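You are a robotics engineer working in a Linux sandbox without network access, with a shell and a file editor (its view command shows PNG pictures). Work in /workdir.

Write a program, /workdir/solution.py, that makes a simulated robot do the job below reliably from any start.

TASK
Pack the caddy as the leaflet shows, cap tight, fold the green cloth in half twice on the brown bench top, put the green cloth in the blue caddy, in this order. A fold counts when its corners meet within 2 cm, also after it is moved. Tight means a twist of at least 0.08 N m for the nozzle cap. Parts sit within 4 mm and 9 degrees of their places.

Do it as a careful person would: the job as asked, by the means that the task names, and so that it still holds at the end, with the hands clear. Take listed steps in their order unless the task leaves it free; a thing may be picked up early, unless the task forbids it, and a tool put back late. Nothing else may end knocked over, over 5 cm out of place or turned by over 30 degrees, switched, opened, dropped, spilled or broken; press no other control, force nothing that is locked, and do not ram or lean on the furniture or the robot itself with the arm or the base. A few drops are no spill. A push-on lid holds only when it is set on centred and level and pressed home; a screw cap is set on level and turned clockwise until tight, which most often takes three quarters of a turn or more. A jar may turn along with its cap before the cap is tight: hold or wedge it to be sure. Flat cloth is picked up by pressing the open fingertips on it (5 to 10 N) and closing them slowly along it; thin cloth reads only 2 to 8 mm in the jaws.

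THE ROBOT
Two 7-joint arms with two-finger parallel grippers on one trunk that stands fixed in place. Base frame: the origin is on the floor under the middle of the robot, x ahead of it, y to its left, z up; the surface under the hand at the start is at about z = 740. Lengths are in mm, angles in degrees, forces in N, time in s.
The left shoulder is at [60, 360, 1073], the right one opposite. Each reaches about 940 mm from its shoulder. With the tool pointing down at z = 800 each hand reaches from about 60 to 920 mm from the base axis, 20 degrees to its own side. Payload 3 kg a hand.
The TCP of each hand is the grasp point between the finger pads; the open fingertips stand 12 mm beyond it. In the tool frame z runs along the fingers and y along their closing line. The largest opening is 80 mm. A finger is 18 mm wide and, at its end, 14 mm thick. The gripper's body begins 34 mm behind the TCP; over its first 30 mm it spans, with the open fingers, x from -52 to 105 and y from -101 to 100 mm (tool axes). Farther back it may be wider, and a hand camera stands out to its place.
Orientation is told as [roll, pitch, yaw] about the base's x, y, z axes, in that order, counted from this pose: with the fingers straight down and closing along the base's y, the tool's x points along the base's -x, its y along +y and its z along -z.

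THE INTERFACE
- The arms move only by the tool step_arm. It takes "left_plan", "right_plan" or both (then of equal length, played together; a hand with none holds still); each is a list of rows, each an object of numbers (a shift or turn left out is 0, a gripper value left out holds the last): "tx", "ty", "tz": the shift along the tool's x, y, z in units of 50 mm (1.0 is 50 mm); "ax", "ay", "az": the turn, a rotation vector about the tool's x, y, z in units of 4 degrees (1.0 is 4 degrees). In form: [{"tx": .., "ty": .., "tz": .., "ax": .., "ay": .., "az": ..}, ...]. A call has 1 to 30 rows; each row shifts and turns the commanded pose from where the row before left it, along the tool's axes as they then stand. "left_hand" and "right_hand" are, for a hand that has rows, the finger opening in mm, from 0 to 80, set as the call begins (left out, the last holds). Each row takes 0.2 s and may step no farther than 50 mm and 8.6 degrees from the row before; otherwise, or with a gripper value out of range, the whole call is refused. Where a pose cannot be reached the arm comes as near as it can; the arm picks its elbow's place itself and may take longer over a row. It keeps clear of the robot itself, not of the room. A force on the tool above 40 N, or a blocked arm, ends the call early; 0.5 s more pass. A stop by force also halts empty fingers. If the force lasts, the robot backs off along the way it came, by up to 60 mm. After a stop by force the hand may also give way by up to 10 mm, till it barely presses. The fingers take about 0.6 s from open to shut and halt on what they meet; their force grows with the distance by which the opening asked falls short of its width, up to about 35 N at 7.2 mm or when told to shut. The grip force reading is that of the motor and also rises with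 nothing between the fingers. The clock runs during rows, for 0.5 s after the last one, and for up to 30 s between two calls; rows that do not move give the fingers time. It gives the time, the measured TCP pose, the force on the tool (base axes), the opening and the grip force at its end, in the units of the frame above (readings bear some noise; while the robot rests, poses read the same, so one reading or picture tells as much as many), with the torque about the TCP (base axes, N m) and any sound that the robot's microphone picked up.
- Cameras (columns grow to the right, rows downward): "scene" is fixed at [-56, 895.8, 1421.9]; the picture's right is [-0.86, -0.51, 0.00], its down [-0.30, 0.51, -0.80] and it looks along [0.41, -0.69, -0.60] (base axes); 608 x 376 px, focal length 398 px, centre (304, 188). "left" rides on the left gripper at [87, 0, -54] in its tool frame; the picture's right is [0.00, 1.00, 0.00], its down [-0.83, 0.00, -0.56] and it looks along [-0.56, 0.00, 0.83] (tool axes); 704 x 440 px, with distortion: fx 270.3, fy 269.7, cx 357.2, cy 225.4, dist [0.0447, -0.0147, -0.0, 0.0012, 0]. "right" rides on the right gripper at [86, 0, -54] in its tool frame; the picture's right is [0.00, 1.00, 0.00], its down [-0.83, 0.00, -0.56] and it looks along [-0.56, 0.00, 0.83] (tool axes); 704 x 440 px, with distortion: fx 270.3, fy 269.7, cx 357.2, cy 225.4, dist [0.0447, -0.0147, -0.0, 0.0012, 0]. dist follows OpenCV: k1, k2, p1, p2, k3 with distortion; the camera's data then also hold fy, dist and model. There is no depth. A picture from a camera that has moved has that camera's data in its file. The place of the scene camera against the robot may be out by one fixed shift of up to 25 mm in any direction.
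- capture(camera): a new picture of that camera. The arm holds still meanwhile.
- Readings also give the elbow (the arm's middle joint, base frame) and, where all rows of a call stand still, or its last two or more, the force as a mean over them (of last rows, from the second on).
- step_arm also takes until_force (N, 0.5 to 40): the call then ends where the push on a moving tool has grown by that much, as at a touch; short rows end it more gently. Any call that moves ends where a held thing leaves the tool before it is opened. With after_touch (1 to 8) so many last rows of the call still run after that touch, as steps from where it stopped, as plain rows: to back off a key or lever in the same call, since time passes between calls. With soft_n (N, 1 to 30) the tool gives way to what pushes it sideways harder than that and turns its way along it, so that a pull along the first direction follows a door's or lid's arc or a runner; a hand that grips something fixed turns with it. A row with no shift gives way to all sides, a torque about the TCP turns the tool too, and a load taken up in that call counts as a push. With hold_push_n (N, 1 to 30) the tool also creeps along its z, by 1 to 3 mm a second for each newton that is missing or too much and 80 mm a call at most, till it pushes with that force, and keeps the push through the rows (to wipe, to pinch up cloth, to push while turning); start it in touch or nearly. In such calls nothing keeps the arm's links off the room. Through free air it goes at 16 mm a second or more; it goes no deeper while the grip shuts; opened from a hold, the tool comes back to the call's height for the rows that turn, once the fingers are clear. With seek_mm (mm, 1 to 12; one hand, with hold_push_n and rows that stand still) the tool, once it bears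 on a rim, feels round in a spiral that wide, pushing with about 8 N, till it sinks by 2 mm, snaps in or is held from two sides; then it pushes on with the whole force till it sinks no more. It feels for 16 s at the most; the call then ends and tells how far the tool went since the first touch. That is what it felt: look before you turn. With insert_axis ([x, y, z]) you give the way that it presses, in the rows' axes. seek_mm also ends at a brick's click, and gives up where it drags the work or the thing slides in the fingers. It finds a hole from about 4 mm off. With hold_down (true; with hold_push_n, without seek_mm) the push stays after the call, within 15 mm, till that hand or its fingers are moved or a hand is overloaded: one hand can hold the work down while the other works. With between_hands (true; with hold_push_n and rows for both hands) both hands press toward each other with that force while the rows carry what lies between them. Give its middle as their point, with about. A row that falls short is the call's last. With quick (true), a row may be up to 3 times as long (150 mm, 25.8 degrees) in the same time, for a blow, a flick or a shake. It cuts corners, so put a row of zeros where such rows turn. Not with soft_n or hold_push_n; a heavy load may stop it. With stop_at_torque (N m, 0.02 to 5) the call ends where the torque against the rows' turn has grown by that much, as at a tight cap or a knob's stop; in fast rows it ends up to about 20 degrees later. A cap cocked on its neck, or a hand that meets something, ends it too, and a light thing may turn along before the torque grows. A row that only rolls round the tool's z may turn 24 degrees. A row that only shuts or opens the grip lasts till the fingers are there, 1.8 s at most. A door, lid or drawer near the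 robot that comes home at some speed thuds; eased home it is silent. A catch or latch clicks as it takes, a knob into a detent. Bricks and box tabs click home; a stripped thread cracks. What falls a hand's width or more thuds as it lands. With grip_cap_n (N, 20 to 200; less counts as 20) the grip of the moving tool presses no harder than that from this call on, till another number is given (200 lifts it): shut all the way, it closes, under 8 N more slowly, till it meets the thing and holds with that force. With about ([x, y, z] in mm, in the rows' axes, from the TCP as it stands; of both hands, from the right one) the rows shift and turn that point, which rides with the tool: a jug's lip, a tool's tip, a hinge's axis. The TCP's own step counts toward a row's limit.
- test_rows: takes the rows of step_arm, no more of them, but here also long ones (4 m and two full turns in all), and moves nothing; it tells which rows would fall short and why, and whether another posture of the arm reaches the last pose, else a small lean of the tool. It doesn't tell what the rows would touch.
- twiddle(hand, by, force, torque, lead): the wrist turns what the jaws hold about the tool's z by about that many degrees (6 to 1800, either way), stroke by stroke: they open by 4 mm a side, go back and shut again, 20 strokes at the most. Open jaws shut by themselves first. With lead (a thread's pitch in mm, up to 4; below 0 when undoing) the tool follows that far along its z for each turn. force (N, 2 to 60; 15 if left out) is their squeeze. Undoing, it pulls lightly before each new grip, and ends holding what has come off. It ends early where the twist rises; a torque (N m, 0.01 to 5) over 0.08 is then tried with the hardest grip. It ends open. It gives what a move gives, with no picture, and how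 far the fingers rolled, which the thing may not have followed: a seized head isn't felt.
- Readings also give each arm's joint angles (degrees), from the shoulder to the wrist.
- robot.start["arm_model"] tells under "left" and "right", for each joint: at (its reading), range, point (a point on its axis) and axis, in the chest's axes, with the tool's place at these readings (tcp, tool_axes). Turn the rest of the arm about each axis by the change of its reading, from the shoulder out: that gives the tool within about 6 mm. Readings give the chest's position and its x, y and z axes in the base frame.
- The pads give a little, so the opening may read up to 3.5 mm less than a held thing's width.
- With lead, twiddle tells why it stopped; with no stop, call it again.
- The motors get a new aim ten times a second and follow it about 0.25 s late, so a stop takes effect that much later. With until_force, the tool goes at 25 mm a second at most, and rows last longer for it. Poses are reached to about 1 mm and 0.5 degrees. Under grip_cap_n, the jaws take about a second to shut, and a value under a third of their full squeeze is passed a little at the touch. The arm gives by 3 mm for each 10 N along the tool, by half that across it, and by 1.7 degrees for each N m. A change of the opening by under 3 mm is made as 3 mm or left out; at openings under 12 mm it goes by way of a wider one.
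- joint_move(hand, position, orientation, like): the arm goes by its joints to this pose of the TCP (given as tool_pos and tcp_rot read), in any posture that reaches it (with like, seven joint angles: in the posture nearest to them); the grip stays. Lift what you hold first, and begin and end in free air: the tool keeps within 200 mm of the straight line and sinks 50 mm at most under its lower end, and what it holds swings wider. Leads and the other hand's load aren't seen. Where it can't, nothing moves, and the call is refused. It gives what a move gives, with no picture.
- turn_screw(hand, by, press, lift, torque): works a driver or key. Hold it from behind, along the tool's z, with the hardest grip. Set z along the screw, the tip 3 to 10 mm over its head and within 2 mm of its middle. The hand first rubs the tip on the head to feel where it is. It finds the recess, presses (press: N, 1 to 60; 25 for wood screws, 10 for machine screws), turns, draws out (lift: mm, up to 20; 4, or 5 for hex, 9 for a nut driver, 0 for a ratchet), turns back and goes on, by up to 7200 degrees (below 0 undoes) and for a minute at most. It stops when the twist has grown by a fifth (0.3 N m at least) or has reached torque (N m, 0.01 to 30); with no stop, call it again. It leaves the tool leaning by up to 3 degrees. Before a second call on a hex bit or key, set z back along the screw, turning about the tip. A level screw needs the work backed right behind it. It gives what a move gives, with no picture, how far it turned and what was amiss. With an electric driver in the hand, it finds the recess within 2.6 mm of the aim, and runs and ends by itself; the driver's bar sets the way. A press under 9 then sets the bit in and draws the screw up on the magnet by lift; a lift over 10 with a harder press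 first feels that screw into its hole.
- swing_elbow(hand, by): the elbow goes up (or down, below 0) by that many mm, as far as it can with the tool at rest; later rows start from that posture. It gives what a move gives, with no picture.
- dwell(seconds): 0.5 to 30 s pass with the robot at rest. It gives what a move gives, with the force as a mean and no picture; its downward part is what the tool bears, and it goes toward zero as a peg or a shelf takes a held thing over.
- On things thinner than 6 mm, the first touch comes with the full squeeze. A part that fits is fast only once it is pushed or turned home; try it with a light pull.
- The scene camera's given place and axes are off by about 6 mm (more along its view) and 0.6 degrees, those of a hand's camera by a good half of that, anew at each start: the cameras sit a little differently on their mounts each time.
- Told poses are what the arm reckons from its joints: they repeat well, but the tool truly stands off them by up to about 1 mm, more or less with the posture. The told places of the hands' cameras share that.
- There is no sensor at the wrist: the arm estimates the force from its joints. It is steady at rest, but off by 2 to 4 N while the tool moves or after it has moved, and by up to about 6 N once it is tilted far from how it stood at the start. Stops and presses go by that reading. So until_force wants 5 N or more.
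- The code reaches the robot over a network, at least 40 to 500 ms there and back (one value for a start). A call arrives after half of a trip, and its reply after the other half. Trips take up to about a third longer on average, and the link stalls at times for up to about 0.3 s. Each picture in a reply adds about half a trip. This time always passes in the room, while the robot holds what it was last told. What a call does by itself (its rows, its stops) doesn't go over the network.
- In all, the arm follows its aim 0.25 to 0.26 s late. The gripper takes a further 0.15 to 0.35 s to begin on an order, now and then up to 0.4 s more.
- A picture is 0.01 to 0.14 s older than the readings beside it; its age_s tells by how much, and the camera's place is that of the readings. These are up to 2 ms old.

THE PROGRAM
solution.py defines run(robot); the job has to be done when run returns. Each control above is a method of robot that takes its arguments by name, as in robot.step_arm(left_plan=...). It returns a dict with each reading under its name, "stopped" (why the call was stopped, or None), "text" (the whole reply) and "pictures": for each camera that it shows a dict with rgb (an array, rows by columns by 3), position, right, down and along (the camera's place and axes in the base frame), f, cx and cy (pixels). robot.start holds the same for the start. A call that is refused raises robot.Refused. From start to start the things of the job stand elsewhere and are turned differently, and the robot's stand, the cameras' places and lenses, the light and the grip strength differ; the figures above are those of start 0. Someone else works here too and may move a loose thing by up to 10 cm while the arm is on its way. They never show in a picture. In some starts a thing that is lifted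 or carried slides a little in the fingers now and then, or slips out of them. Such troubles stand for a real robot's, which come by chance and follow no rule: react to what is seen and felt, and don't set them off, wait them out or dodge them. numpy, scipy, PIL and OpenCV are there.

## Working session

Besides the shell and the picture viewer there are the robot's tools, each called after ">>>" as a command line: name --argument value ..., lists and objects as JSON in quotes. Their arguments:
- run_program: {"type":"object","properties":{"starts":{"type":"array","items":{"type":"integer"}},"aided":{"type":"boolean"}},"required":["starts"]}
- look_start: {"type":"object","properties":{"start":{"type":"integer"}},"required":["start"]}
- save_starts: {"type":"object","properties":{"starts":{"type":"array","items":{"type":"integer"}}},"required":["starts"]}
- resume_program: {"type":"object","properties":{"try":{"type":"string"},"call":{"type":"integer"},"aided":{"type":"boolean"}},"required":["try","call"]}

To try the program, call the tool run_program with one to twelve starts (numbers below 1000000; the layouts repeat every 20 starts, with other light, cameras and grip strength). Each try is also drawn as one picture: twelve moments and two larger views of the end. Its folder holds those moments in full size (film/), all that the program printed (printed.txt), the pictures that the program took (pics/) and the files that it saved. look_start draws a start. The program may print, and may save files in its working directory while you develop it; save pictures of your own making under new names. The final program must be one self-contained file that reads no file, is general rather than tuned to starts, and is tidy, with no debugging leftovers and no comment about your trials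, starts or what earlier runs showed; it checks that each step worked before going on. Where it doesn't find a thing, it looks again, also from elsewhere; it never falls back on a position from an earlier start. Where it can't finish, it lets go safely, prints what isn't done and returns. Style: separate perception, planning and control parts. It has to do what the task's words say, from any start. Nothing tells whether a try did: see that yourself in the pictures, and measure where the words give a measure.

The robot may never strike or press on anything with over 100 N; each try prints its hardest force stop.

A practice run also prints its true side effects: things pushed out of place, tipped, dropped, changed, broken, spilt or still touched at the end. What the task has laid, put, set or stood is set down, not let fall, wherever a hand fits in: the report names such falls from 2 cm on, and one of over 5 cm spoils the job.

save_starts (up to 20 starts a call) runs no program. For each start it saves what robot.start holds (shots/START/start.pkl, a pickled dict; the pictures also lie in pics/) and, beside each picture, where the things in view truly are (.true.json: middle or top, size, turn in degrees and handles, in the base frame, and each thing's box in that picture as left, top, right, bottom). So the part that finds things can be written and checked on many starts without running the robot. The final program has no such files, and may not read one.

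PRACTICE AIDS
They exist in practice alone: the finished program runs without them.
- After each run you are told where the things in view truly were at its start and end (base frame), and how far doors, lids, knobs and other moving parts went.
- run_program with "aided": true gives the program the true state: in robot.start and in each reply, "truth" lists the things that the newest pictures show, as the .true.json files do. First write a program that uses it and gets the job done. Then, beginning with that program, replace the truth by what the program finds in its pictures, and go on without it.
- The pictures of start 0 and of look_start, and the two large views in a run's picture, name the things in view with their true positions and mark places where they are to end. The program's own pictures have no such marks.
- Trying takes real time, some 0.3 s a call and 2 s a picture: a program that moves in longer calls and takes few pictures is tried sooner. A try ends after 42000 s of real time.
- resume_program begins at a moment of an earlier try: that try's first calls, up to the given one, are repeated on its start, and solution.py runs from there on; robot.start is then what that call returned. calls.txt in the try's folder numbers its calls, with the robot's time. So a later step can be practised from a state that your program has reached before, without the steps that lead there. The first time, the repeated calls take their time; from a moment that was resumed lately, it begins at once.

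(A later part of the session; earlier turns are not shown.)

```bash
cd /workdir; ls; ls src dev; wc -l src/*.py; cat mk.sh; cat src/a_geometry.py
```

```text
__pycache__
build.sh
dev
mk.sh
pics
runs
shots
solution.py
src
start0
dev:
aid.py
e1.py
e10.py
e11.py
e12.py
e13.py
e14.py
e15.py
e16.py
e17.py
e18.py
e19.py
e2.py
e20.py
e21.py
e22.py
e23.py
e24.py
e25.py
e26.py
e27.py
e3.py
e4.py
e5.py
e6.py
e7.py
e8.py
e9.py
geo.py
k1.py
k2.py
kin.py
ld.py
lib0.py
lib1.py
lib2.py
lib3.py
log.py
m1.py
m2.py
m3.py
m4.py
m_left0.png
m_left1.png
m_right0.png
m_right1.png
m_scene0.png
m_scene1.png
mont.py
mont2.py
mount002.pkl
t1.py
t2.py
t3.py
truth.py
v.png
v2.png

src:
a_geometry.py
b_models.py
c_perception.py
d_planning.py
e_control.py
f_packing.py
z_run.py
  101 src/a_geometry.py
  210 src/b_models.py
  201 src/c_perception.py
  317 src/d_planning.py
  118 src/e_control.py
  186 src/f_packing.py
    4 src/z_run.py
 1137 total
#!/bin/bash
# mk.sh [dev files...]: build solution.py
cd /workdir; (cat src/[a-z]_*.py; for f in "$@"; do cat dev/$f.py; done) > solution.py; python3 -m py_compile solution.py
"""Pack the caddy as the leaflet shows, fold the green cloth in half twice and lay it in the caddy.

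Parts: geometry, models, perception, planning, control, and the job itself.
Lengths are in mm, angles in degrees, places in the base frame.
"""
import copy
import functools
import itertools
from collections import namedtuple

import cv2
import numpy as np
from scipy.spatial import ConvexHull, cKDTree
from scipy.spatial.transform import Rotation

# ======================================================================================
# Geometry
# ======================================================================================

X, Y, UP = np.eye(3)
TOOL_DOWN = np.diag([-1.0, 1.0, -1.0])
norm = np.linalg.norm


def vec(*values):
    return np.array(values, float)


def unit(v):
    return v / np.maximum(norm(v, axis=-1, keepdims=True), 1e-9)


def flat(v):
    return np.asarray(v, float) * [1, 1, 0]


def heading(v):
    return np.degrees(np.arctan2(v[1], v[0]))


def direction(angle):
    return vec(np.cos(np.radians(angle)), np.sin(np.radians(angle)), 0)


def wrap(angle, period=360):
    return (angle + period / 2) % period - period / 2


def rotation(vector):
    """Matrix of a rotation vector given in degrees."""
    return cv2.Rodrigues(np.radians(np.asarray(vector, float)))[0]


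def rotation_vector(matrix):
    return np.degrees(cv2.Rodrigues(matrix)[0].ravel())


def turn(axis, angle):
    return rotation(unit(axis) * angle)


def blend(first, second, share):
    return first @ rotation(rotation_vector(first.T @ second) * share)


def tool_axes(yaw, tilt=0):
    """Fingers down at this yaw; a positive tilt leans the wrist toward the camera's side."""
    return turn(UP, yaw) @ TOOL_DOWN @ turn(Y, -tilt)


class Pose:
    """A place p and axes R (as columns). `a @ b` chains two poses or carries points."""

    def __init__(self, p=(0, 0, 0), R=np.eye(3)):
        self.p, self.R = np.array(p, float), R

    def __matmul__(self, other):
        if isinstance(other, Pose):
            return Pose(self.p + self.R @ other.p, self.R @ other.R)
        return self.p + np.asarray(other, float) @ self.R.T

    def __add__(self, shift):
        return Pose(self.p + shift, self.R)

    def inverse(self):
        return Pose(-self.p @ self.R, self.R.T)

    def back(self, distance):
        return self + self.R[:, 2] * -distance

    def at_height(self, z):
        return self + UP * (z - self.p[2])

    def toward(self, other, share):
        return Pose(self.p + (other.p - self.p) * share, blend(self.R, other.R, share))

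    def steps_to(self, other, length, angle):
        """Poses up to the other one, no more than this length and angle apart."""
        count = max(norm(other.p - self.p) / length, norm(rotation_vector(self.R.T @ other.R)) / angle, 1)
        count = int(np.ceil(count))
        return [self.toward(other, k / count) for k in range(1, count + 1)]
```

```bash
cd /workdir; cat src/b_models.py
```

```text
# ======================================================================================
# Models: the shapes of the things and of the hand
# ======================================================================================

BENCH = 740.0
CAMERA = vec(87, 0, -54)

Edges = namedtuple("Edges", "points tangents first second weights")


def edge_samples(start, end, first, second, spacing=3.0):
    """Points along an edge between two faces with the given normals."""
    length = norm(end - start)
    count = max(1, int(length / max(spacing, length / 24)))
    points = start + np.outer((np.arange(count) + 0.5) / count, end - start)
    same = [np.tile(v, (count, 1)) for v in (unit(end - start), first, second)]
    return Edges(points, *same, np.full(count, min(length / count / spacing, 1.0)))


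def joined(edges):
    return Edges(*(np.concatenate(column) for column in zip(*edges)))


class Solid:
    """A convex body of one colour."""

    def __init__(self, corners, colour=None):
        self.hull = hull = ConvexHull(corners)
        self.corners, self.colour = hull.points[hull.vertices], colour
        self.planes = np.unique(hull.equations.round(5), axis=0)

    def edges(self):
        hull, found = self.hull, []
        for face, neighbours in enumerate(hull.neighbors):
            for k, other in enumerate(neighbours):
                first, second = hull.equations[[face, other], :3]
                if face < other and first @ second < 0.9999:
                    found.append(edge_samples(*hull.points[np.delete(hull.simplices[face], k)], first, second))
        return joined(found)

    def distance(self, points):
        return (points @ self.planes[:, :3].T + self.planes[:, 3]).max(-1)

    def hides(self, points, eye, depth=0.3):
        """Whether the sight lines from the points to the eye pass through the body."""
        near = points @ self.planes[:, :3].T + self.planes[:, 3] + depth
        far = eye @ self.planes[:, :3].T + self.planes[:, 3] + depth
        share = near / np.where(np.abs(near - far) < 1e-9, 1e-9, near - far)
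        enter = np.where(near > 0, np.where(far > 0, 2, share), 0).max(-1)
        return enter < np.where((near <= 0) & (far > 0), share, 1).min(-1)

    def surface(self, spacing):
        points = []
        for triangle in self.hull.points[self.hull.simplices]:
            n = int(norm(triangle - np.roll(triangle, 1, 0), axis=1).max() / spacing) + 1
            i, j = np.triu_indices(n + 1)
            points.append(np.stack([i, j - i, n - j], 1) / n @ triangle)
        points = np.vstack([self.corners] + points)
        return points[np.unique((points / spacing * 1.3).round(), axis=0, return_index=True)[1]]


def box(xs, ys, zs, colour=None):
    return Solid(list(itertools.product(xs, ys, zs)), colour)


def ring(radius, z, centre=(0, 0), sides=24):
    return [direction(a) * radius + (*centre, z) for a in np.arange(sides) * 360 / sides]


def lathe(profile, colour=None, sides=24):
    return Solid([p for radius, z in profile for p in ring(radius, z, sides=sides)], colour)


def rectangle(half_x, half_y, z, centre=(0, 0)):
    return [vec(centre[0] + a * half_x, centre[1] + b * half_y, z) for a, b in ((1, 1), (-1, 1), (-1, -1), (1, -1))]


class Shape:
    """Solids in one frame, with the outlines of holes in their level faces."""

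    def __init__(self, solids, holes=(), spacing=4):
        self.solids = solids
        rims = [edge_samples(a, b, UP, UP, 2.0) for hole in holes for a, b in zip(hole, hole[1:] + hole[:1])]
        self.edges = joined([solid.edges() for solid in solids] + rims)
        self.corners = np.vstack([solid.corners for solid in solids])
        self.points = np.vstack([solid.surface(spacing) for solid in solids])

    def distance(self, points):
        return np.min([solid.distance(points) for solid in self.solids], axis=0)

    def hides(self, points, eye, depth=0.3):
        return np.any([solid.hides(points, eye, depth) for solid in self.solids], axis=0)

    def visible_edges(self, eye):
        """Samples of the outlines and sharp creases that can be seen from the eye."""
        e = self.edges
        sight = unit(eye - e.points)
        a, b = (sight * e.first).sum(1), (sight * e.second).sum(1)
        bend = (e.first * e.second).sum(1)
        keep = ((a > 0) != (b > 0)) | ((a > 0.1) & (b > 0.1) & ((bend < 0.5) | (bend > 0.9999)))
        keep[keep] = ~self.hides(e.points[keep], eye)
        return Edges(*(column[keep] for column in e))


HAND_BODY = [Solid([(side * x, y, z) for side in (1, -1) for y in (-101, 101)
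                    for x, z in ((18, -34), (21, -70), (32, -90), (32, -110))]),
             box((-52, -20), (-17, 17), (-83, -48)),
             box((74, 110), (-17, 17), (-84, -52)),
             box((20, 100), (-20, 20), (-112, -80)),
             lathe([(46, -110), (62, -125), (62, -260)], sides=8)]


@functools.lru_cache(None)
def finger_shape(opening):
    half = opening / 2
    tips = [box((-9, 9), (side * half, side * (half + 14)), (-10, 12)) for side in (1, -1)]
    knuckles = [Solid([(x, side * (half + y), z) for x in (-10.5, 10.5)
                       for y, z in ((2, -10), (16, -10), (27, -25), (27, -36), (2, -36))]) for side in (1, -1)]
    return Shape(tips + knuckles, spacing=40)


@functools.lru_cache(None)
def hand_shape(opening):
    """The gripper in its tool frame."""
    return Shape(finger_shape(opening).solids + HAND_BODY, spacing=40)


Grasp = namedtuple("Grasp", "pose width cost")


def holds(height, closing, width, cost, short=0, tilts=range(-90, 91, 10)):
    """Grasps across a part's axis at this height, with the closing line at this heading."""
    return [Grasp(Pose(UP * height, tool_axes(closing - 90, tilt)).back(short), width, cost) for tilt in tilts]


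class Part:
    """A thing to pack. Its frame stands at the middle of its foot, as it is to sit in the caddy.

    twins: turns that leave it looking the same. rests: the ways it can lie on a level top.
    """

    def __init__(self, name, solids, twins, rests, grasps):
        self.name, self.shape, self.twins, self.rests = name, Shape(solids, spacing=3), twins, rests
        self.height = self.shape.corners[:, 2].max()
        self.middle, self.heart = UP * self.height / 2, UP * self.shape.points[:, 2].mean()
        self.grasps = [grasp for grasp in grasps if self.clears_hand(grasp)]

    def clears_hand(self, grasp):
        points = grasp.pose.inverse() @ self.shape.points
        bulges = (np.abs(points[:, 1]) > grasp.width / 2 + 1) & (np.abs(points[:, 0]) < 9) & (points[:, 2] < 12)
        return not bulges.any() and min(solid.distance(points).min() for solid in HAND_BODY) > 2.5


def spins(count):
    return [Pose(R=turn(UP, 360 * k / count)) for k in range(count)]


def lying(axis, height, middle):
    """On its side, with this point of its axis over the origin."""
    R = turn(axis, 90)
    return Pose(UP * height - R @ UP * middle, R)


def rounded_block(half, radius, height, colour):
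    arc = [direction(a) * radius + np.sign(direction(a // 90 * 90 + 45)) * (half - radius)
           for quarter in range(0, 360, 90) for a in quarter + vec(0, 30, 60, 89.9)]
    levels = ((0, 0.92), (radius / 2, 0.99), (radius, 1), (height - radius, 1), (height - radius / 2, 0.99),
              (height, 0.92))
    return Solid([p * scale + UP * z for p in arc for z, scale in levels], colour)


BOTTLE = Part("bottle", [rounded_block(22, 4, 78, "white"), lathe([(20.5, 78), (12, 93)], "white"),
                         lathe([(11, 93), (11, 110)], "white")],
              spins(4), [Pose(), lying(Y, 22, 55)], holds(79, 90, 44, 0) + holds(66, 90, 44, 2))
CAP = Part("cap", [lathe([(15, 0), (15, 15), (13.5, 17)], "red"), lathe([(5.5, 17), (2.2, 40)], "red")],
           spins(24), [lying(Y, 15, 20), Pose()], holds(9.5, 90, 30, 0))
BRUSH = Part("brush", [lathe([(8, 0), (8, 75)], "orange"), lathe([(8, 75), (8, 93)]),
                       lathe([(8, 93), (11, 116), (10, 126)])],
             spins(24), [Pose(), lying(Y, 9, 63)], holds(80, 90, 16, 0) + holds(76, 90, 16, 2, 4.5))
PENCIL = Part("pencil", [box((-4, 4), (-7, 7), (0, 102), "yellow"), lathe([(4, 102), (0.3, 122)], sides=8)],
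              spins(2), [Pose(), lying(Y, 4, 61)],
              holds(92, 90, 14, 0) + holds(92, 0, 8, 2) + holds(90, 90, 14, 3, 9.5))
PAD = Part("pad", [box((-6, 6), (-20, 20), (0, 60), "wood")],
           spins(2) + [spin @ Pose(UP * 60, turn(Y, 180)) for spin in spins(2)],
           [Pose(), lying(Y, 6, 30), lying(X, 20, 30)],
           holds(55, 90, 40, 0) + holds(54, 0, 12, 1) + holds(52, 90, 40, 3, 7.5))

FLOOR, INSERT_TOP, WALL_TOP = 6.0, 30.0, 42.0
INSERT_Y = -110.0
SOCKETS = {"bottle": 93.5, "brush": 36.3, "pencil": -6.6, "first pad": -50.0, "second pad": -95.0}
PARTS = {"bottle": BOTTLE, "cap": CAP, "brush": BRUSH, "pencil": PENCIL, "first pad": PAD, "second pad": PAD}
CADDY = Shape([box((-131, -125), (-148, 148), (0, WALL_TOP)), box((125, 131), (-148, 148), (0, WALL_TOP)),
               box((-126, 126), (-148, -142), (0, WALL_TOP)), box((-126, 126), (142, 148), (0, WALL_TOP)),
               box((-126, 126), (-78, -72), (0, WALL_TOP)), box((-125, 125), (-142, -78), (0, INSERT_TOP)),
               box((-125, 125), (-72, 142), (0, FLOOR))],
              [rectangle(23.3, 23.3, INSERT_TOP, (SOCKETS["bottle"], INSERT_Y)),
               ring(8.8, INSERT_TOP, (SOCKETS["brush"], INSERT_Y)),
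               rectangle(5, 8, INSERT_TOP, (SOCKETS["pencil"], INSERT_Y)),
               rectangle(7, 21.2, INSERT_TOP, (SOCKETS["first pad"], INSERT_Y)),
               rectangle(7, 21.2, INSERT_TOP, (SOCKETS["second pad"], INSERT_Y))], spacing=6)
COMPARTMENT = vec(0, 35, FLOOR)
CAP_SEAT = 95.0

RACK_FLOOR, RACK_TOP = 5.0, 23.0
RACK_SLOTS = ((BRUSH, 65.0), (PENCIL, 19.0), (PAD, -26.0), (PAD, -71.0))
RACK = Shape([box((-97, 97), (-26.3, 26.3), (0, RACK_TOP))],
             [rectangle(7, 21.2, RACK_TOP, (x, 0)) for part, x in RACK_SLOTS if part is PAD], spacing=6)
LEAFLET = Shape([Solid([(x, y, z) for y in (-210, 210) for x, z in ((0, 0), (153, 265), (193, 0))], "white")],
                spacing=12)
```

```bash
cd /workdir; cat src/c_perception.py
```

```text
# ======================================================================================
# Perception
# ======================================================================================


class View:
    """A picture, its camera, and the bodies (shape, pose) that block part of it."""

    def __init__(self, picture, mount=Pose(), blockers=()):
        self.rgb = picture["rgb"].astype(np.float32)
        self.told = Pose(picture["position"], np.array([picture[k] for k in ("right", "down", "along")]).T)
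        self.pose = self.told @ mount
        self.focal = vec(picture["f"], picture.get("fy", picture["f"]))
        self.centre = vec(picture["cx"], picture["cy"]) - 0.5
        self.lens = np.array(picture.get("dist", np.zeros(5)), float)
        self.blockers = list(blockers)

    def among(self, bodies):
        view = copy.copy(self)
        view.blockers = self.blockers + list(bodies)
        return view

    def pixels(self, points, pose=None):
        local = (pose or self.pose).inverse() @ points
        depth = np.maximum(local[..., 2], 1e-3)
        x, y = (np.clip(local[..., k] / depth, -1.6, 1.6) for k in (0, 1))
        k1, k2, p1, p2, k3 = self.lens
        r = x * x + y * y
        gain = 1 + r * (k1 + r * (k2 + r * k3))
        bent = [x * gain + 2 * p1 * x * y + p2 * (r + 2 * x * x), y * gain + 2 * p2 * x * y + p1 * (r + 2 * y * y)]
        return np.stack(bent, -1) * self.focal + self.centre

    def on_level(self, pixels, z):
        """Where the sight lines of the pixels meet the height z."""
        pixels = np.asarray(pixels, float)
        plain = cv2.undistortPoints(((pixels - self.centre) / self.focal).reshape(-1, 1, 2), np.eye(3), self.lens)
        rays = np.c_[plain[:, 0], np.ones(len(plain))] @ self.pose.R.T
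        points = self.pose.p + rays * ((z - self.pose.p[2]) / np.minimum(rays[:, 2:], -1e-3))
        return points.reshape(pixels.shape[:-1] + (3,))

    def within(self, pixels, margin=3):
        return ((pixels >= margin) & (pixels <= np.array(self.rgb.shape[1::-1]) - 1 - margin)).all(-1)

    def sample(self, pixels, image=None):
        """Values of the picture, or of a map of it, at a table of pixels."""
        image = self.rgb if image is None else image
        return cv2.remap(image, pixels.astype(np.float32), None, cv2.INTER_LINEAR, borderMode=cv2.BORDER_REPLICATE)

    def shows(self, points):
        seen = self.within(self.pixels(points))
        for shape, pose in self.blockers:
            if seen.any():
                into = pose.inverse()
                seen[seen] = ~shape.hides(into @ points[seen], into @ self.pose.p, depth=-1)
        return seen


Match = namedtuple("Match", "points targets normals weights found")


def match_edges(view, shape, pose, reach):
    """For each visible edge sample of the shape, the likeliest edge in the picture within reach pixels."""
    edges = shape.visible_edges(pose.inverse() @ view.pose.p)
    seen = view.shows(pose @ edges.points)
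    points, tangents, weights = edges.points[seen], edges.tangents[seen], edges.weights[seen]
    if not len(points):
        return Match(points, np.zeros((0, 2)), np.zeros((0, 2)), weights, weights)
    spots = view.pixels(pose @ points)
    along = view.pixels(pose @ (points + tangents)) - spots
    weights = weights * np.minimum(norm(along, axis=1), 1)
    along = unit(along)
    normals = along[:, ::-1] * [1, -1]
    offsets = np.arange(-reach - 1.5, reach + 1.6, 0.5)
    lines = spots[:, None] + offsets[:, None] * normals[:, None]
    colours = np.mean([view.sample(lines + along[:, None] * k) for k in (-1.5, -0.5, 0.5, 1.5)], axis=0)
    slope = norm(colours[:, 4:] + colours[:, 3:-1] - colours[:, 1:-3] - colours[:, :-4], axis=2) / 2
    left, middle, right = slope[:, :-2], slope[:, 1:-1], slope[:, 2:]
    offsets = offsets[3:-3]
    merit = (middle >= left) * (middle > right) * middle * np.exp(-0.7 * (offsets / reach) ** 2)
    row, best = np.arange(len(points)), merit.argmax(1)
    left, middle, right = left[row, best], middle[row, best], right[row, best]
    offset = offsets[best] + np.clip(0.25 * (right - left) / np.maximum(2 * middle - left - right, 1e-3), -0.3, 0.3)
    level = norm(colours.mean(1), axis=1)
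    found = np.clip((merit[row, best] / (level * 0.05 + 3) - 0.6) / 1.4, 0, 1)
    return Match(points, spots + offset[:, None] * normals, normals, weights, found)


def misses(view, match, pose, camera=None):
    return ((view.pixels(pose @ match.points, camera) - match.targets) * match.normals).sum(1)


def fit(views, shape, posed, spread, reaches, mounted=None):
    """Parameters x, of the given prior spread, for which the shape at posed(x) fits the pictures' edges.

    With mounted(x), the camera's offset on its mount is fitted too. Also gives the share of edges found.
    """
    x, spread = np.zeros(len(spread)), np.array(spread, float)

    def residuals(x):
        pose = posed(x)
        return np.concatenate([misses(view, match, pose, mounted and view.told @ mounted(x))
                               for view, match in zip(views, matches)])

    for reach in reaches:
        for view in views if mounted else ():
            view.pose = view.told @ mounted(x)
        matches = [match_edges(view, shape, posed(x), reach) for view in views]
        weights, found = (np.concatenate([getattr(m, name) for m in matches]) for name in ("weights", "found"))
        error = residuals(x)
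        slopes = np.stack([(residuals(x + step) - error) / 0.01 for step in np.eye(len(x)) * 0.01], 1)
        step = np.zeros(len(x))
        for scale in (reach, reach / 2, reach / 3, reach / 4):
            trust = weights * found / (1 + ((error + slopes @ step) / scale) ** 2) ** 2
            step = -np.linalg.solve(slopes.T * trust @ slopes + np.diag(spread ** -2),
                                    slopes.T * trust @ error + x / spread ** 2)
        x = x + step
    hits = weights * found * np.exp(-(residuals(x) / 1.2) ** 2)
    return x, hits.sum() / (weights.sum() + 3)


def shifted(pose, x):
    """The pose moved by x[:3] and turned about its own place by x[3:], in base axes."""
    return Pose(pose.p + x[:3], rotation(x[3:6]) @ pose.R)


def slid(pose, x):
    """The pose moved and turned on its support."""
    return shifted(pose, vec(x[0], x[1], 0, 0, 0, x[2]))


def refine(views, shape, pose, reaches=(8, 5, 3, 2, 2), loose=False):
    """A pose fitted to the pictures, and the share of edges found; loose lets it rise and lean too."""
    spread = (8, 8, 4, 4, 4, 8) if loose else (8, 8, 0.3, 0.1, 0.1, 8)
    x, quality = fit(views, shape, lambda x: shifted(pose, x), spread, reaches)
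    return shifted(pose, x), quality


def refine_grasp(view, tool, part, grasp):
    """The grasp as the picture shows it, and the share of edges found."""
    def held(x):
        return Pose(x[:3], rotation(x[3:])) @ grasp.pose.inverse()

    x, quality = fit([view], part.shape, lambda x: tool @ held(x), (2, 0.3, 2, 0.5, 3, 0.7), (10, 6, 4, 2, 2))
    return grasp._replace(pose=held(x).inverse()), quality


def calibrate(views, caddy):
    """The true seat of the views' camera on its mount, and the caddy's pose, fitted together."""
    def mounted(x):
        return Pose(x[6:9], rotation(x[9:]))

    spread = (5, 5, 0.5, 0.02, 0.02, 2, 3, 3, 3, 0.4, 0.4, 0.4)
    x, quality = fit(views, CADDY, lambda x: shifted(caddy, x), spread, (7, 5, 3, 2, 2, 2), mounted)
    return mounted(x), shifted(caddy, x), quality


class Scene:
    """Where the things are, as last seen."""

    SHAPES = {"caddy": CADDY, "rack": RACK, "leaflet": LEAFLET, **{name: part.shape for name, part in PARTS.items()}}

    def __init__(self):
        self.poses = {}
        self.clutter = np.zeros((0, 3))

    def bodies(self, *without):
        return [(self.SHAPES[name], pose) for name, pose in self.poses.items() if name not in without]

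    def clouds(self, *without):
        return [pose @ shape.points for shape, pose in self.bodies(*without)] + [self.clutter]

    def seat(self, name):
        if name == "cap":
            return self.poses["bottle"] + UP * CAP_SEAT
        return self.poses["caddy"] @ Pose((SOCKETS[name], INSERT_Y, FLOOR))

    def refit(self, name, views, bodies=(), **options):
        views = [view.among(self.bodies(name) + list(bodies)) for view in views]
        return refine(views, self.SHAPES[name], self.poses[name], **options)


def blobs(mask, count):
    """The pixels of the largest connected patches of a mask."""
    _, labels, stats, _ = cv2.connectedComponentsWithStats(mask.astype(np.uint8), connectivity=4)
    order = np.argsort(-stats[1:, cv2.CC_STAT_AREA])[:count] + 1
    return [np.argwhere(labels == k)[:, ::-1] for k in order]


def find_caddy(view):
    red, green, blue = cv2.GaussianBlur(view.rgb, (0, 0), 1).transpose(2, 0, 1) + 2
    guesses = []
    for pixels in blobs((blue > 1.4 * red) & (blue > 1.1 * green), 3):
        outline = view.on_level(cv2.convexHull(pixels)[:, 0], BENCH + WALL_TOP)
        (x, y), size, angle = cv2.minAreaRect(outline[:, :2].astype(np.float32))
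        if min(size) > 120 and max(size) < 330:
            for yaw in angle + np.arange(4) * 90:
                guess = Pose((x, y, BENCH), turn(UP, yaw)) @ Pose(-flat(COMPARTMENT))
                guesses.append(refine([view], CADDY, guess, (12, 8, 5, 3, 2), loose=True))
    pose, quality = max(guesses, key=lambda guess: guess[1], default=(None, 0))
    return Pose(flat(pose.p) + UP * BENCH, turn(UP, heading(pose.R[:, 0]))) if quality > 0.3 else None
```

```bash
cd /workdir; cat src/d_planning.py
```

```text
# ======================================================================================
# Planning
# ======================================================================================

HANDS = ("right", "left")
WRIST = 207.0
CRUISE = 1050.0
BENCH_CLUTTER = 165.0

Route = namedtuple("Route", "cost way joints bones by_rows")


def stacked(ways, length=30, angle=8):
    """Ways of equally many poses, cut into equally many short steps: places, axes, and the poses' steps."""
    p = np.array([[pose.p for pose in way] for way in ways])
    R = np.array([[pose.R for pose in way] for way in ways])
    places, axes, marks = [p[:, 0]], [R[:, 0]], [0]
    for k in range(1, p.shape[1]):
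        shift = p[:, k] - p[:, k - 1]
        twist = Rotation.from_matrix(R[:, k - 1].transpose(0, 2, 1) @ R[:, k]).as_rotvec()
        count = int(max(norm(shift, axis=1).max() / length, np.degrees(norm(twist, axis=1).max()) / angle)) + 1
        for share in np.arange(1, count + 1) / count:
            places.append(p[:, k - 1] + shift * share)
            axes.append(R[:, k - 1] @ Rotation.from_rotvec(twist * share).as_matrix())
        marks.append(len(places) - 1)
    return np.array(places), np.array(axes), marks


class Arm:
    """An arm's kinematics, for many postures at a time."""

    def __init__(self, start, hand):
        model = start["arm_model"][hand]
        chest = Pose(start["chest position"], np.array(start["chest axes"]).T)
        self.at = np.array(model["at"])
        self.low, self.high = np.array(model["range"]).T
        self.points, self.axes = chest @ model["point"], unit(np.array(model["axis"])) @ chest.R.T
        self.tool = chest @ Pose(model["tcp"], np.array(model["tool_axes"]).T)
        self.shoulder = self.points[1]
        self.cross = np.array([np.cross(np.eye(3), axis) for axis in self.axes])

    def chain(self, joints):
        """The tool's places and axes, and the joints' points and axes."""
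        angle = np.radians(joints - self.at).T[..., None, None]
        turns = np.eye(3) + np.sin(angle) * self.cross[:, None] + (1 - np.cos(angle)) * (self.cross @ self.cross)[:, None]
        R, shift, points, axes = np.broadcast_to(np.eye(3), turns[0].shape), 0, [], []
        for point, axis, one in zip(self.points, self.axes, turns):
            points.append(R @ point + shift)
            axes.append(R @ axis)
            R = R @ one
            shift = points[-1] - R @ point
        return R @ self.tool.p + shift, R @ self.tool.R, np.stack(points, 1), np.stack(axes, 1)

    def correction(self, joints, p, R, free, damping=1e-4):
        """The least change of the free joints toward the poses, and how far off they are."""
        place, frame, points, axes = self.chain(joints)
        twist = np.cross(frame, R, axis=1).sum(2) / 2
        past = np.einsum("nij,nij->n", frame, R) < 1
        twist[past] = unit(twist[past] + 1e-6)
        error = np.hstack([(p - place) / 500, twist])
        slopes = np.concatenate([np.cross(axes, place[:, None] - points) / 500, axes], 2) * free[..., None]
        pull = np.linalg.solve(slopes.transpose(0, 2, 1) @ slopes + damping * np.eye(6), error[..., None])
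        return np.degrees((slopes @ pull)[..., 0]), np.abs(error).max(1)

    def postures(self, p, R):
        """Various postures that reach each of the poses, and the pose that each belongs to."""
        seeds = np.array([(-0.7 * swing, 25, swing, 125, roll, 50, 0)
                          for swing in (0, -20, 20, -40, 40, -65, 65) for roll in (0, 110, -110)], float)
        owner = np.repeat(np.arange(len(p)), len(seeds))
        p, R, joints = p[owner], R[owner], np.tile(seeds, (len(p), 1))
        joints[:, 0] += heading((p - WRIST * R[..., 2] - self.shoulder).T)
        joints[:, 6] = wrap(heading(np.einsum("nij,ni->jn", self.chain(joints)[1], R[..., 0])) + 45) - 45
        free = np.tile(np.arange(7) != 2, (len(p), 1))
        for _ in range(16):
            change, error = self.correction(joints, p, R, free, 5e-4)
            change *= 30 / np.maximum(np.abs(change).max(1, keepdims=True), 30)
            joints = np.clip(joints + change, self.low, self.high)
        good = error < 2e-3
        keep = np.unique(np.c_[owner, (joints / 8).round()][good], axis=0, return_index=True)[1]
        return joints[good][keep], owner[good][keep]

    def bones(self, joints):
        """Points along the arm's middle line, from its foot to the hand."""
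        place, frame, points, _ = self.chain(joints)
        knots = [points[:, 0] - UP * 300, points[:, 0], points[:, 3], points[:, 4]]
        line = [a + (b - a) * share for a, b in zip(knots, knots[1:]) for share in (0, 0.25, 0.5, 0.75)]
        return np.stack(line + [points[:, 4], place - frame[..., 2] * WRIST, place - frame[..., 2] * 140], 1)

    def follow(self, joints, places, axes):
        """How the joints go when rows lead the tool through the poses, and how awkward that is."""
        path, stuck, lost = [], 0, False
        for p, R in zip(places, axes):
            free = np.ones(joints.shape, bool)
            for _ in range(3):
                change, error = self.correction(joints, p, R, free)
                free &= (joints + change > self.low) & (joints + change < self.high)
                joints = np.clip(joints + change, self.low, self.high)
            camera = p + R @ vec(100, 0, -68) - self.shoulder
            lost = lost | (error > 6e-3) | (norm(camera[:, :2], axis=1) < 116)
            stuck = stuck + ~free.all(1)
            path.append(joints)
        path = np.array(path)
        margin = np.minimum(np.minimum(path - self.low, self.high - path).min((0, 2)), 25)
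        speed = np.abs(np.diff(path, axis=0, prepend=path[:1])).max((0, 2))
        elbow = self.chain(path[::3].reshape(-1, 7))[2][:, 3, 2].reshape(-1, len(joints)).min(0)
        cost = (2 * stuck + 2 * np.maximum(12 - margin, 0) + 0.2 * (25 - margin) + 0.7 * np.maximum(speed - 15, 0)
                + np.maximum(1200 - elbow, 0) / 15 + np.maximum(50 - path[..., 3].min(0), 0) / 2)
        return path, np.where(lost, np.inf, cost)

    def routes(self, ways, now, tool, by_rows_only=False):
        """For each way, the postures to go it in, best first; entered by rows from the present one, or by joints."""
        places, axes, marks = stacked(ways)
        lead = stacked([[tool, way[0]] for way in ways])
        path, entry = self.follow(np.tile(now, (len(ways), 1)), *lead[:2])
        joints, owner, entry = path[-1], np.arange(len(ways)), entry / 4
        if not by_rows_only:
            others, owners = self.postures(places[0], axes[0])
            joints, owner = np.vstack([joints, others]), np.concatenate([owner, owners])
            entry = np.concatenate([entry, 2 + np.abs(others[:, 2]) / 30 + np.abs(others - now).max(1) / 100])
        path, cost = self.follow(joints, places[:, owner], axes[:, owner])
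        cost, found = cost + entry, [[] for _ in ways]
        for k in np.argsort(cost)[:np.isfinite(cost).sum()]:
            if len(found[owner[k]]) < 8:
                bones = self.bones(path[marks, k])
                found[owner[k]].append(Route(cost[k], ways[owner[k]], joints[k], bones, k < len(ways)))
        return found

    def strain(self, pose):
        """A quick guess at how awkward a pose is for the arm."""
        reach = pose.back(WRIST).p - self.shoulder
        return max(340 - norm(reach), norm(reach) - 720, 0) / 8


class Obstacles:
    """Points on everything that the hand and arm must keep off."""

    def __init__(self, clouds):
        self.points = np.vstack(clouds)
        self.tree = cKDTree(self.points)

    def gap(self, shape, pose):
        """The room between a shape and the obstacles or the bench, counted up to 20 mm."""
        gap, into = 20.0, pose.inverse()
        for solid in shape.solids:
            corners = pose @ solid.corners
            low, high = corners.min(0) - gap, corners.max(0) + gap
            near = self.points[self.points[:, 2] > low[2]]
            near = near[((near > low) & (near < high)).all(1)]
            gap = min(gap, corners[:, 2].min() - BENCH + 6, solid.distance(into @ near).min(initial=gap))
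            if gap < 0:
                break
        return gap

    def arm_gap(self, bones):
        points = bones[:, 8:14].reshape(-1, 3)
        return min(self.tree.query(points)[0].min(), points[:, 2].min() - BENCH) - 65


def crowding(gap):
    return np.inf if gap < 2 else max(11 - gap, 0) ** 2 / 8


Stance = namedtuple("Stance", "cost frame tool opening")
Transfer = namedtuple("Transfer", "cost grasp pick place route")

STAND_OFF = 70


def by_cost(options):
    return sorted(options, key=lambda option: option.cost)


def hub(pose):
    """Free air from which to begin a way."""
    wrist = pose.back(WRIST).p
    return pose.at_height(CRUISE) + X * (np.clip(wrist[0], 450, 580) - wrist[0])


def aloft(tool, load=None):
    """The tool raised till it, and the points of its load, clear all that stands on the bench."""
    points = hand_shape(80).corners if load is None else np.vstack([hand_shape(80).corners, load])
    return tool + UP * max(BENCH + BENCH_CLUTTER - (tool @ points)[:, 2].min(), 0)


def way_in(tool):
    return [aloft(tool.back(STAND_OFF)), tool.back(STAND_OFF), tool]


def way_out(tool):
    return [tool.back(45), aloft(tool.back(45))]


def load_of(part, grasp):
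    return grasp.pose.inverse() @ part.shape.corners


def makeshift_grasps(part, rest):
    """Any grasps, from above, in which the pads meet the resting part on opposite sides."""
    points, found = rest @ part.shape.points, []
    top = points[:, 2].max()
    heights = {max(top - depth, BENCH + 13.5) for depth in (15, 8, -3)}
    for yaw, tilt, side, z in itertools.product(range(0, 360, 10), (0, 15, -15, 30, -30), (0, 4, -4), heights):
        tool = Pose(rest @ part.heart, tool_axes(yaw, tilt)).at_height(z) @ Pose(X * side)
        x, y, depth = (tool.inverse() @ points).T
        pad, core = (np.abs(x) < 9) & (depth < 12), (np.abs(x) < 7) & (depth < 9)
        if core.sum() < 10 or np.ptp(y[pad]) > min(np.ptp(y[core]) + 1.2, 66):
            continue
        low, high = y[core].min(), y[core].max()
        first, second = (np.c_[x, depth][core & (np.abs(y - end) < 0.8)] for end in (low, high))
        if norm(first[:, None] - second, axis=2).min() < 0.35 * (high - low):
            cost = 3 + abs(side) / 2 + max(z + 15 - top, 0) / 4
            found.append(Grasp(rest.inverse() @ tool @ Pose(Y * (low + high) / 2), high - low, cost))
    return found


class PartPlanner:
    """Finds how one arm can take a part from one place to another."""

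    def __init__(self, arm, joints, tool, obstacles, part):
        self.arm, self.joints, self.tool, self.obstacles, self.part = arm, joints, tool, obstacles, part

    def stance(self, frame, grasp, slacks):
        """The hand at a grasp of the part in this frame, opened by the best of the slacks; None without room."""
        tool = frame @ grasp.pose
        if abs(tool.R[2, 1]) > 0.1 or tool.R[2, 2] > 0.1 or self.arm.strain(tool) > 20:
            return None
        best, lean = None, np.degrees(np.arccos(min(-tool.R[2, 2], 1)))
        for k, slack in enumerate(slacks):
            opening, gap = round(grasp.width + slack), 20
            for pose in (tool, tool.back(22), tool.back(45), tool + UP * 28):
                gap = min(gap, self.obstacles.gap(hand_shape(opening), pose)) if gap >= 2 else gap
            cost = self.arm.strain(tool) + lean / 12 + crowding(gap) + 3 * k
            if cost < (best.cost if best else np.inf):
                best = Stance(cost, frame, tool, opening)
            if gap > 7:
                break
        return best

    def stances(self, frame, twins, grasps, slacks):
        """By grasp, the stances in which the hand has room."""
        found = {grasp: [stance for twin in twins if (stance := self.stance(frame @ twin, grasp, slacks))]
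                 for grasp in grasps}
        return {grasp: stances for grasp, stances in found.items() if stances}

    def picks(self, rest, grasps=None):
        return self.stances(rest, self.part.twins, self.part.grasps if grasps is None else grasps, (18, 8))

    def places(self, goal, grasps=None):
        return self.stances(goal, self.part.twins, self.part.grasps if grasps is None else grasps, (9,))

    def makeshift_picks(self, rest):
        picks = self.stances(rest, [Pose()], makeshift_grasps(self.part, rest), (14, 7))
        return dict(sorted(picks.items(), key=lambda item: item[0].cost + item[1][0].cost)[:12])

    @staticmethod
    def pairs(picks, places):
        found = []
        for grasp in places:
            for pick, place in itertools.product(picks.get(grasp, ()), places[grasp]):
                swing = norm(rotation_vector(pick.tool.R.T @ place.tool.R))
                found.append(Transfer(grasp.cost + pick.cost + place.cost + swing / 60, grasp, pick, place, None))
        return by_cost(found)

    def way(self, transfer):
        pick, place, load = transfer.pick.tool, transfer.place.tool, load_of(self.part, transfer.grasp)
        before = way_in(pick)
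        return [hub(before[0])] + before + [aloft(pick, load), aloft(place, load), place] + way_out(place)

    def routed(self, transfers, batch=40, batches=5):
        """Those of the transfers that the arm can do, best first."""
        found = []
        for first in range(0, min(len(transfers), batch * batches), batch):
            some = transfers[first:first + batch]
            for transfer, routes in zip(some, self.arm.routes([self.way(t) for t in some], self.joints, self.tool)):
                route = next((route for route in routes if self.obstacles.arm_gap(route.bones) > 0), None)
                if route:
                    found.append(transfer._replace(cost=transfer.cost + route.cost, route=route))
            if found and min(transfer.cost for transfer in found) < some[-1].cost + 10:
                break
        return by_cost(found)

    def rests_at(self, spot):
        for rest in self.part.rests:
            alike = sum(twin.R[2, 2] > 0 for twin in self.part.twins) if rest.R[2, 2] > 0.9 else 1
            for yaw in range(0, 360 // alike, 30):
                yield Pose(spot, turn(UP, yaw)) @ rest

    def direct(self, rest, goal):
        picks = self.picks(rest)
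        return self.routed(self.pairs(picks, self.places(goal, picks)))

    def aside(self, rest, spots, goal=None):
        """Transfers to a free spot; with a goal, to where the part is best taken anew for it."""
        picks, places = self.picks(rest), self.places(goal) if goal else {}
        cramped = min((stance.cost for stances in picks.values() for stance in stances), default=np.inf) > 7
        makeshifts = self.makeshift_picks(rest) if cramped else {}
        found = []
        for spot in spots:
            for stop in self.rests_at(spot):
                firsts = self.pairs(picks, self.places(stop, picks))[:3]
                if stop.R[2] @ rest.R[2] > 0.99:
                    firsts += self.pairs(makeshifts, self.stances(stop, [Pose()], makeshifts, (9,)))[:2]
                if firsts and goal:
                    onward = self.pairs(self.picks(stop, places), places)
                    firsts = [first._replace(cost=first.cost + (onward[0].cost if onward else 60)) for first in firsts]
                found += firsts
            if sum(transfer.cost < 35 for transfer in found) > 12:
                break
        return self.routed(by_cost(found), batches=2)


def viewpoint(arm, eye, yaw, tilt):
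    """The tool pose that puts the hand's camera at the eye, or as near to it as is comfortable."""
    tool = Pose(eye, tool_axes(yaw, tilt)) @ Pose(-CAMERA)
    reach = flat(tool.back(WRIST).p - arm.shoulder)
    return tool + unit(reach) * (np.clip(norm(reach), 350, 660) - norm(reach))
```

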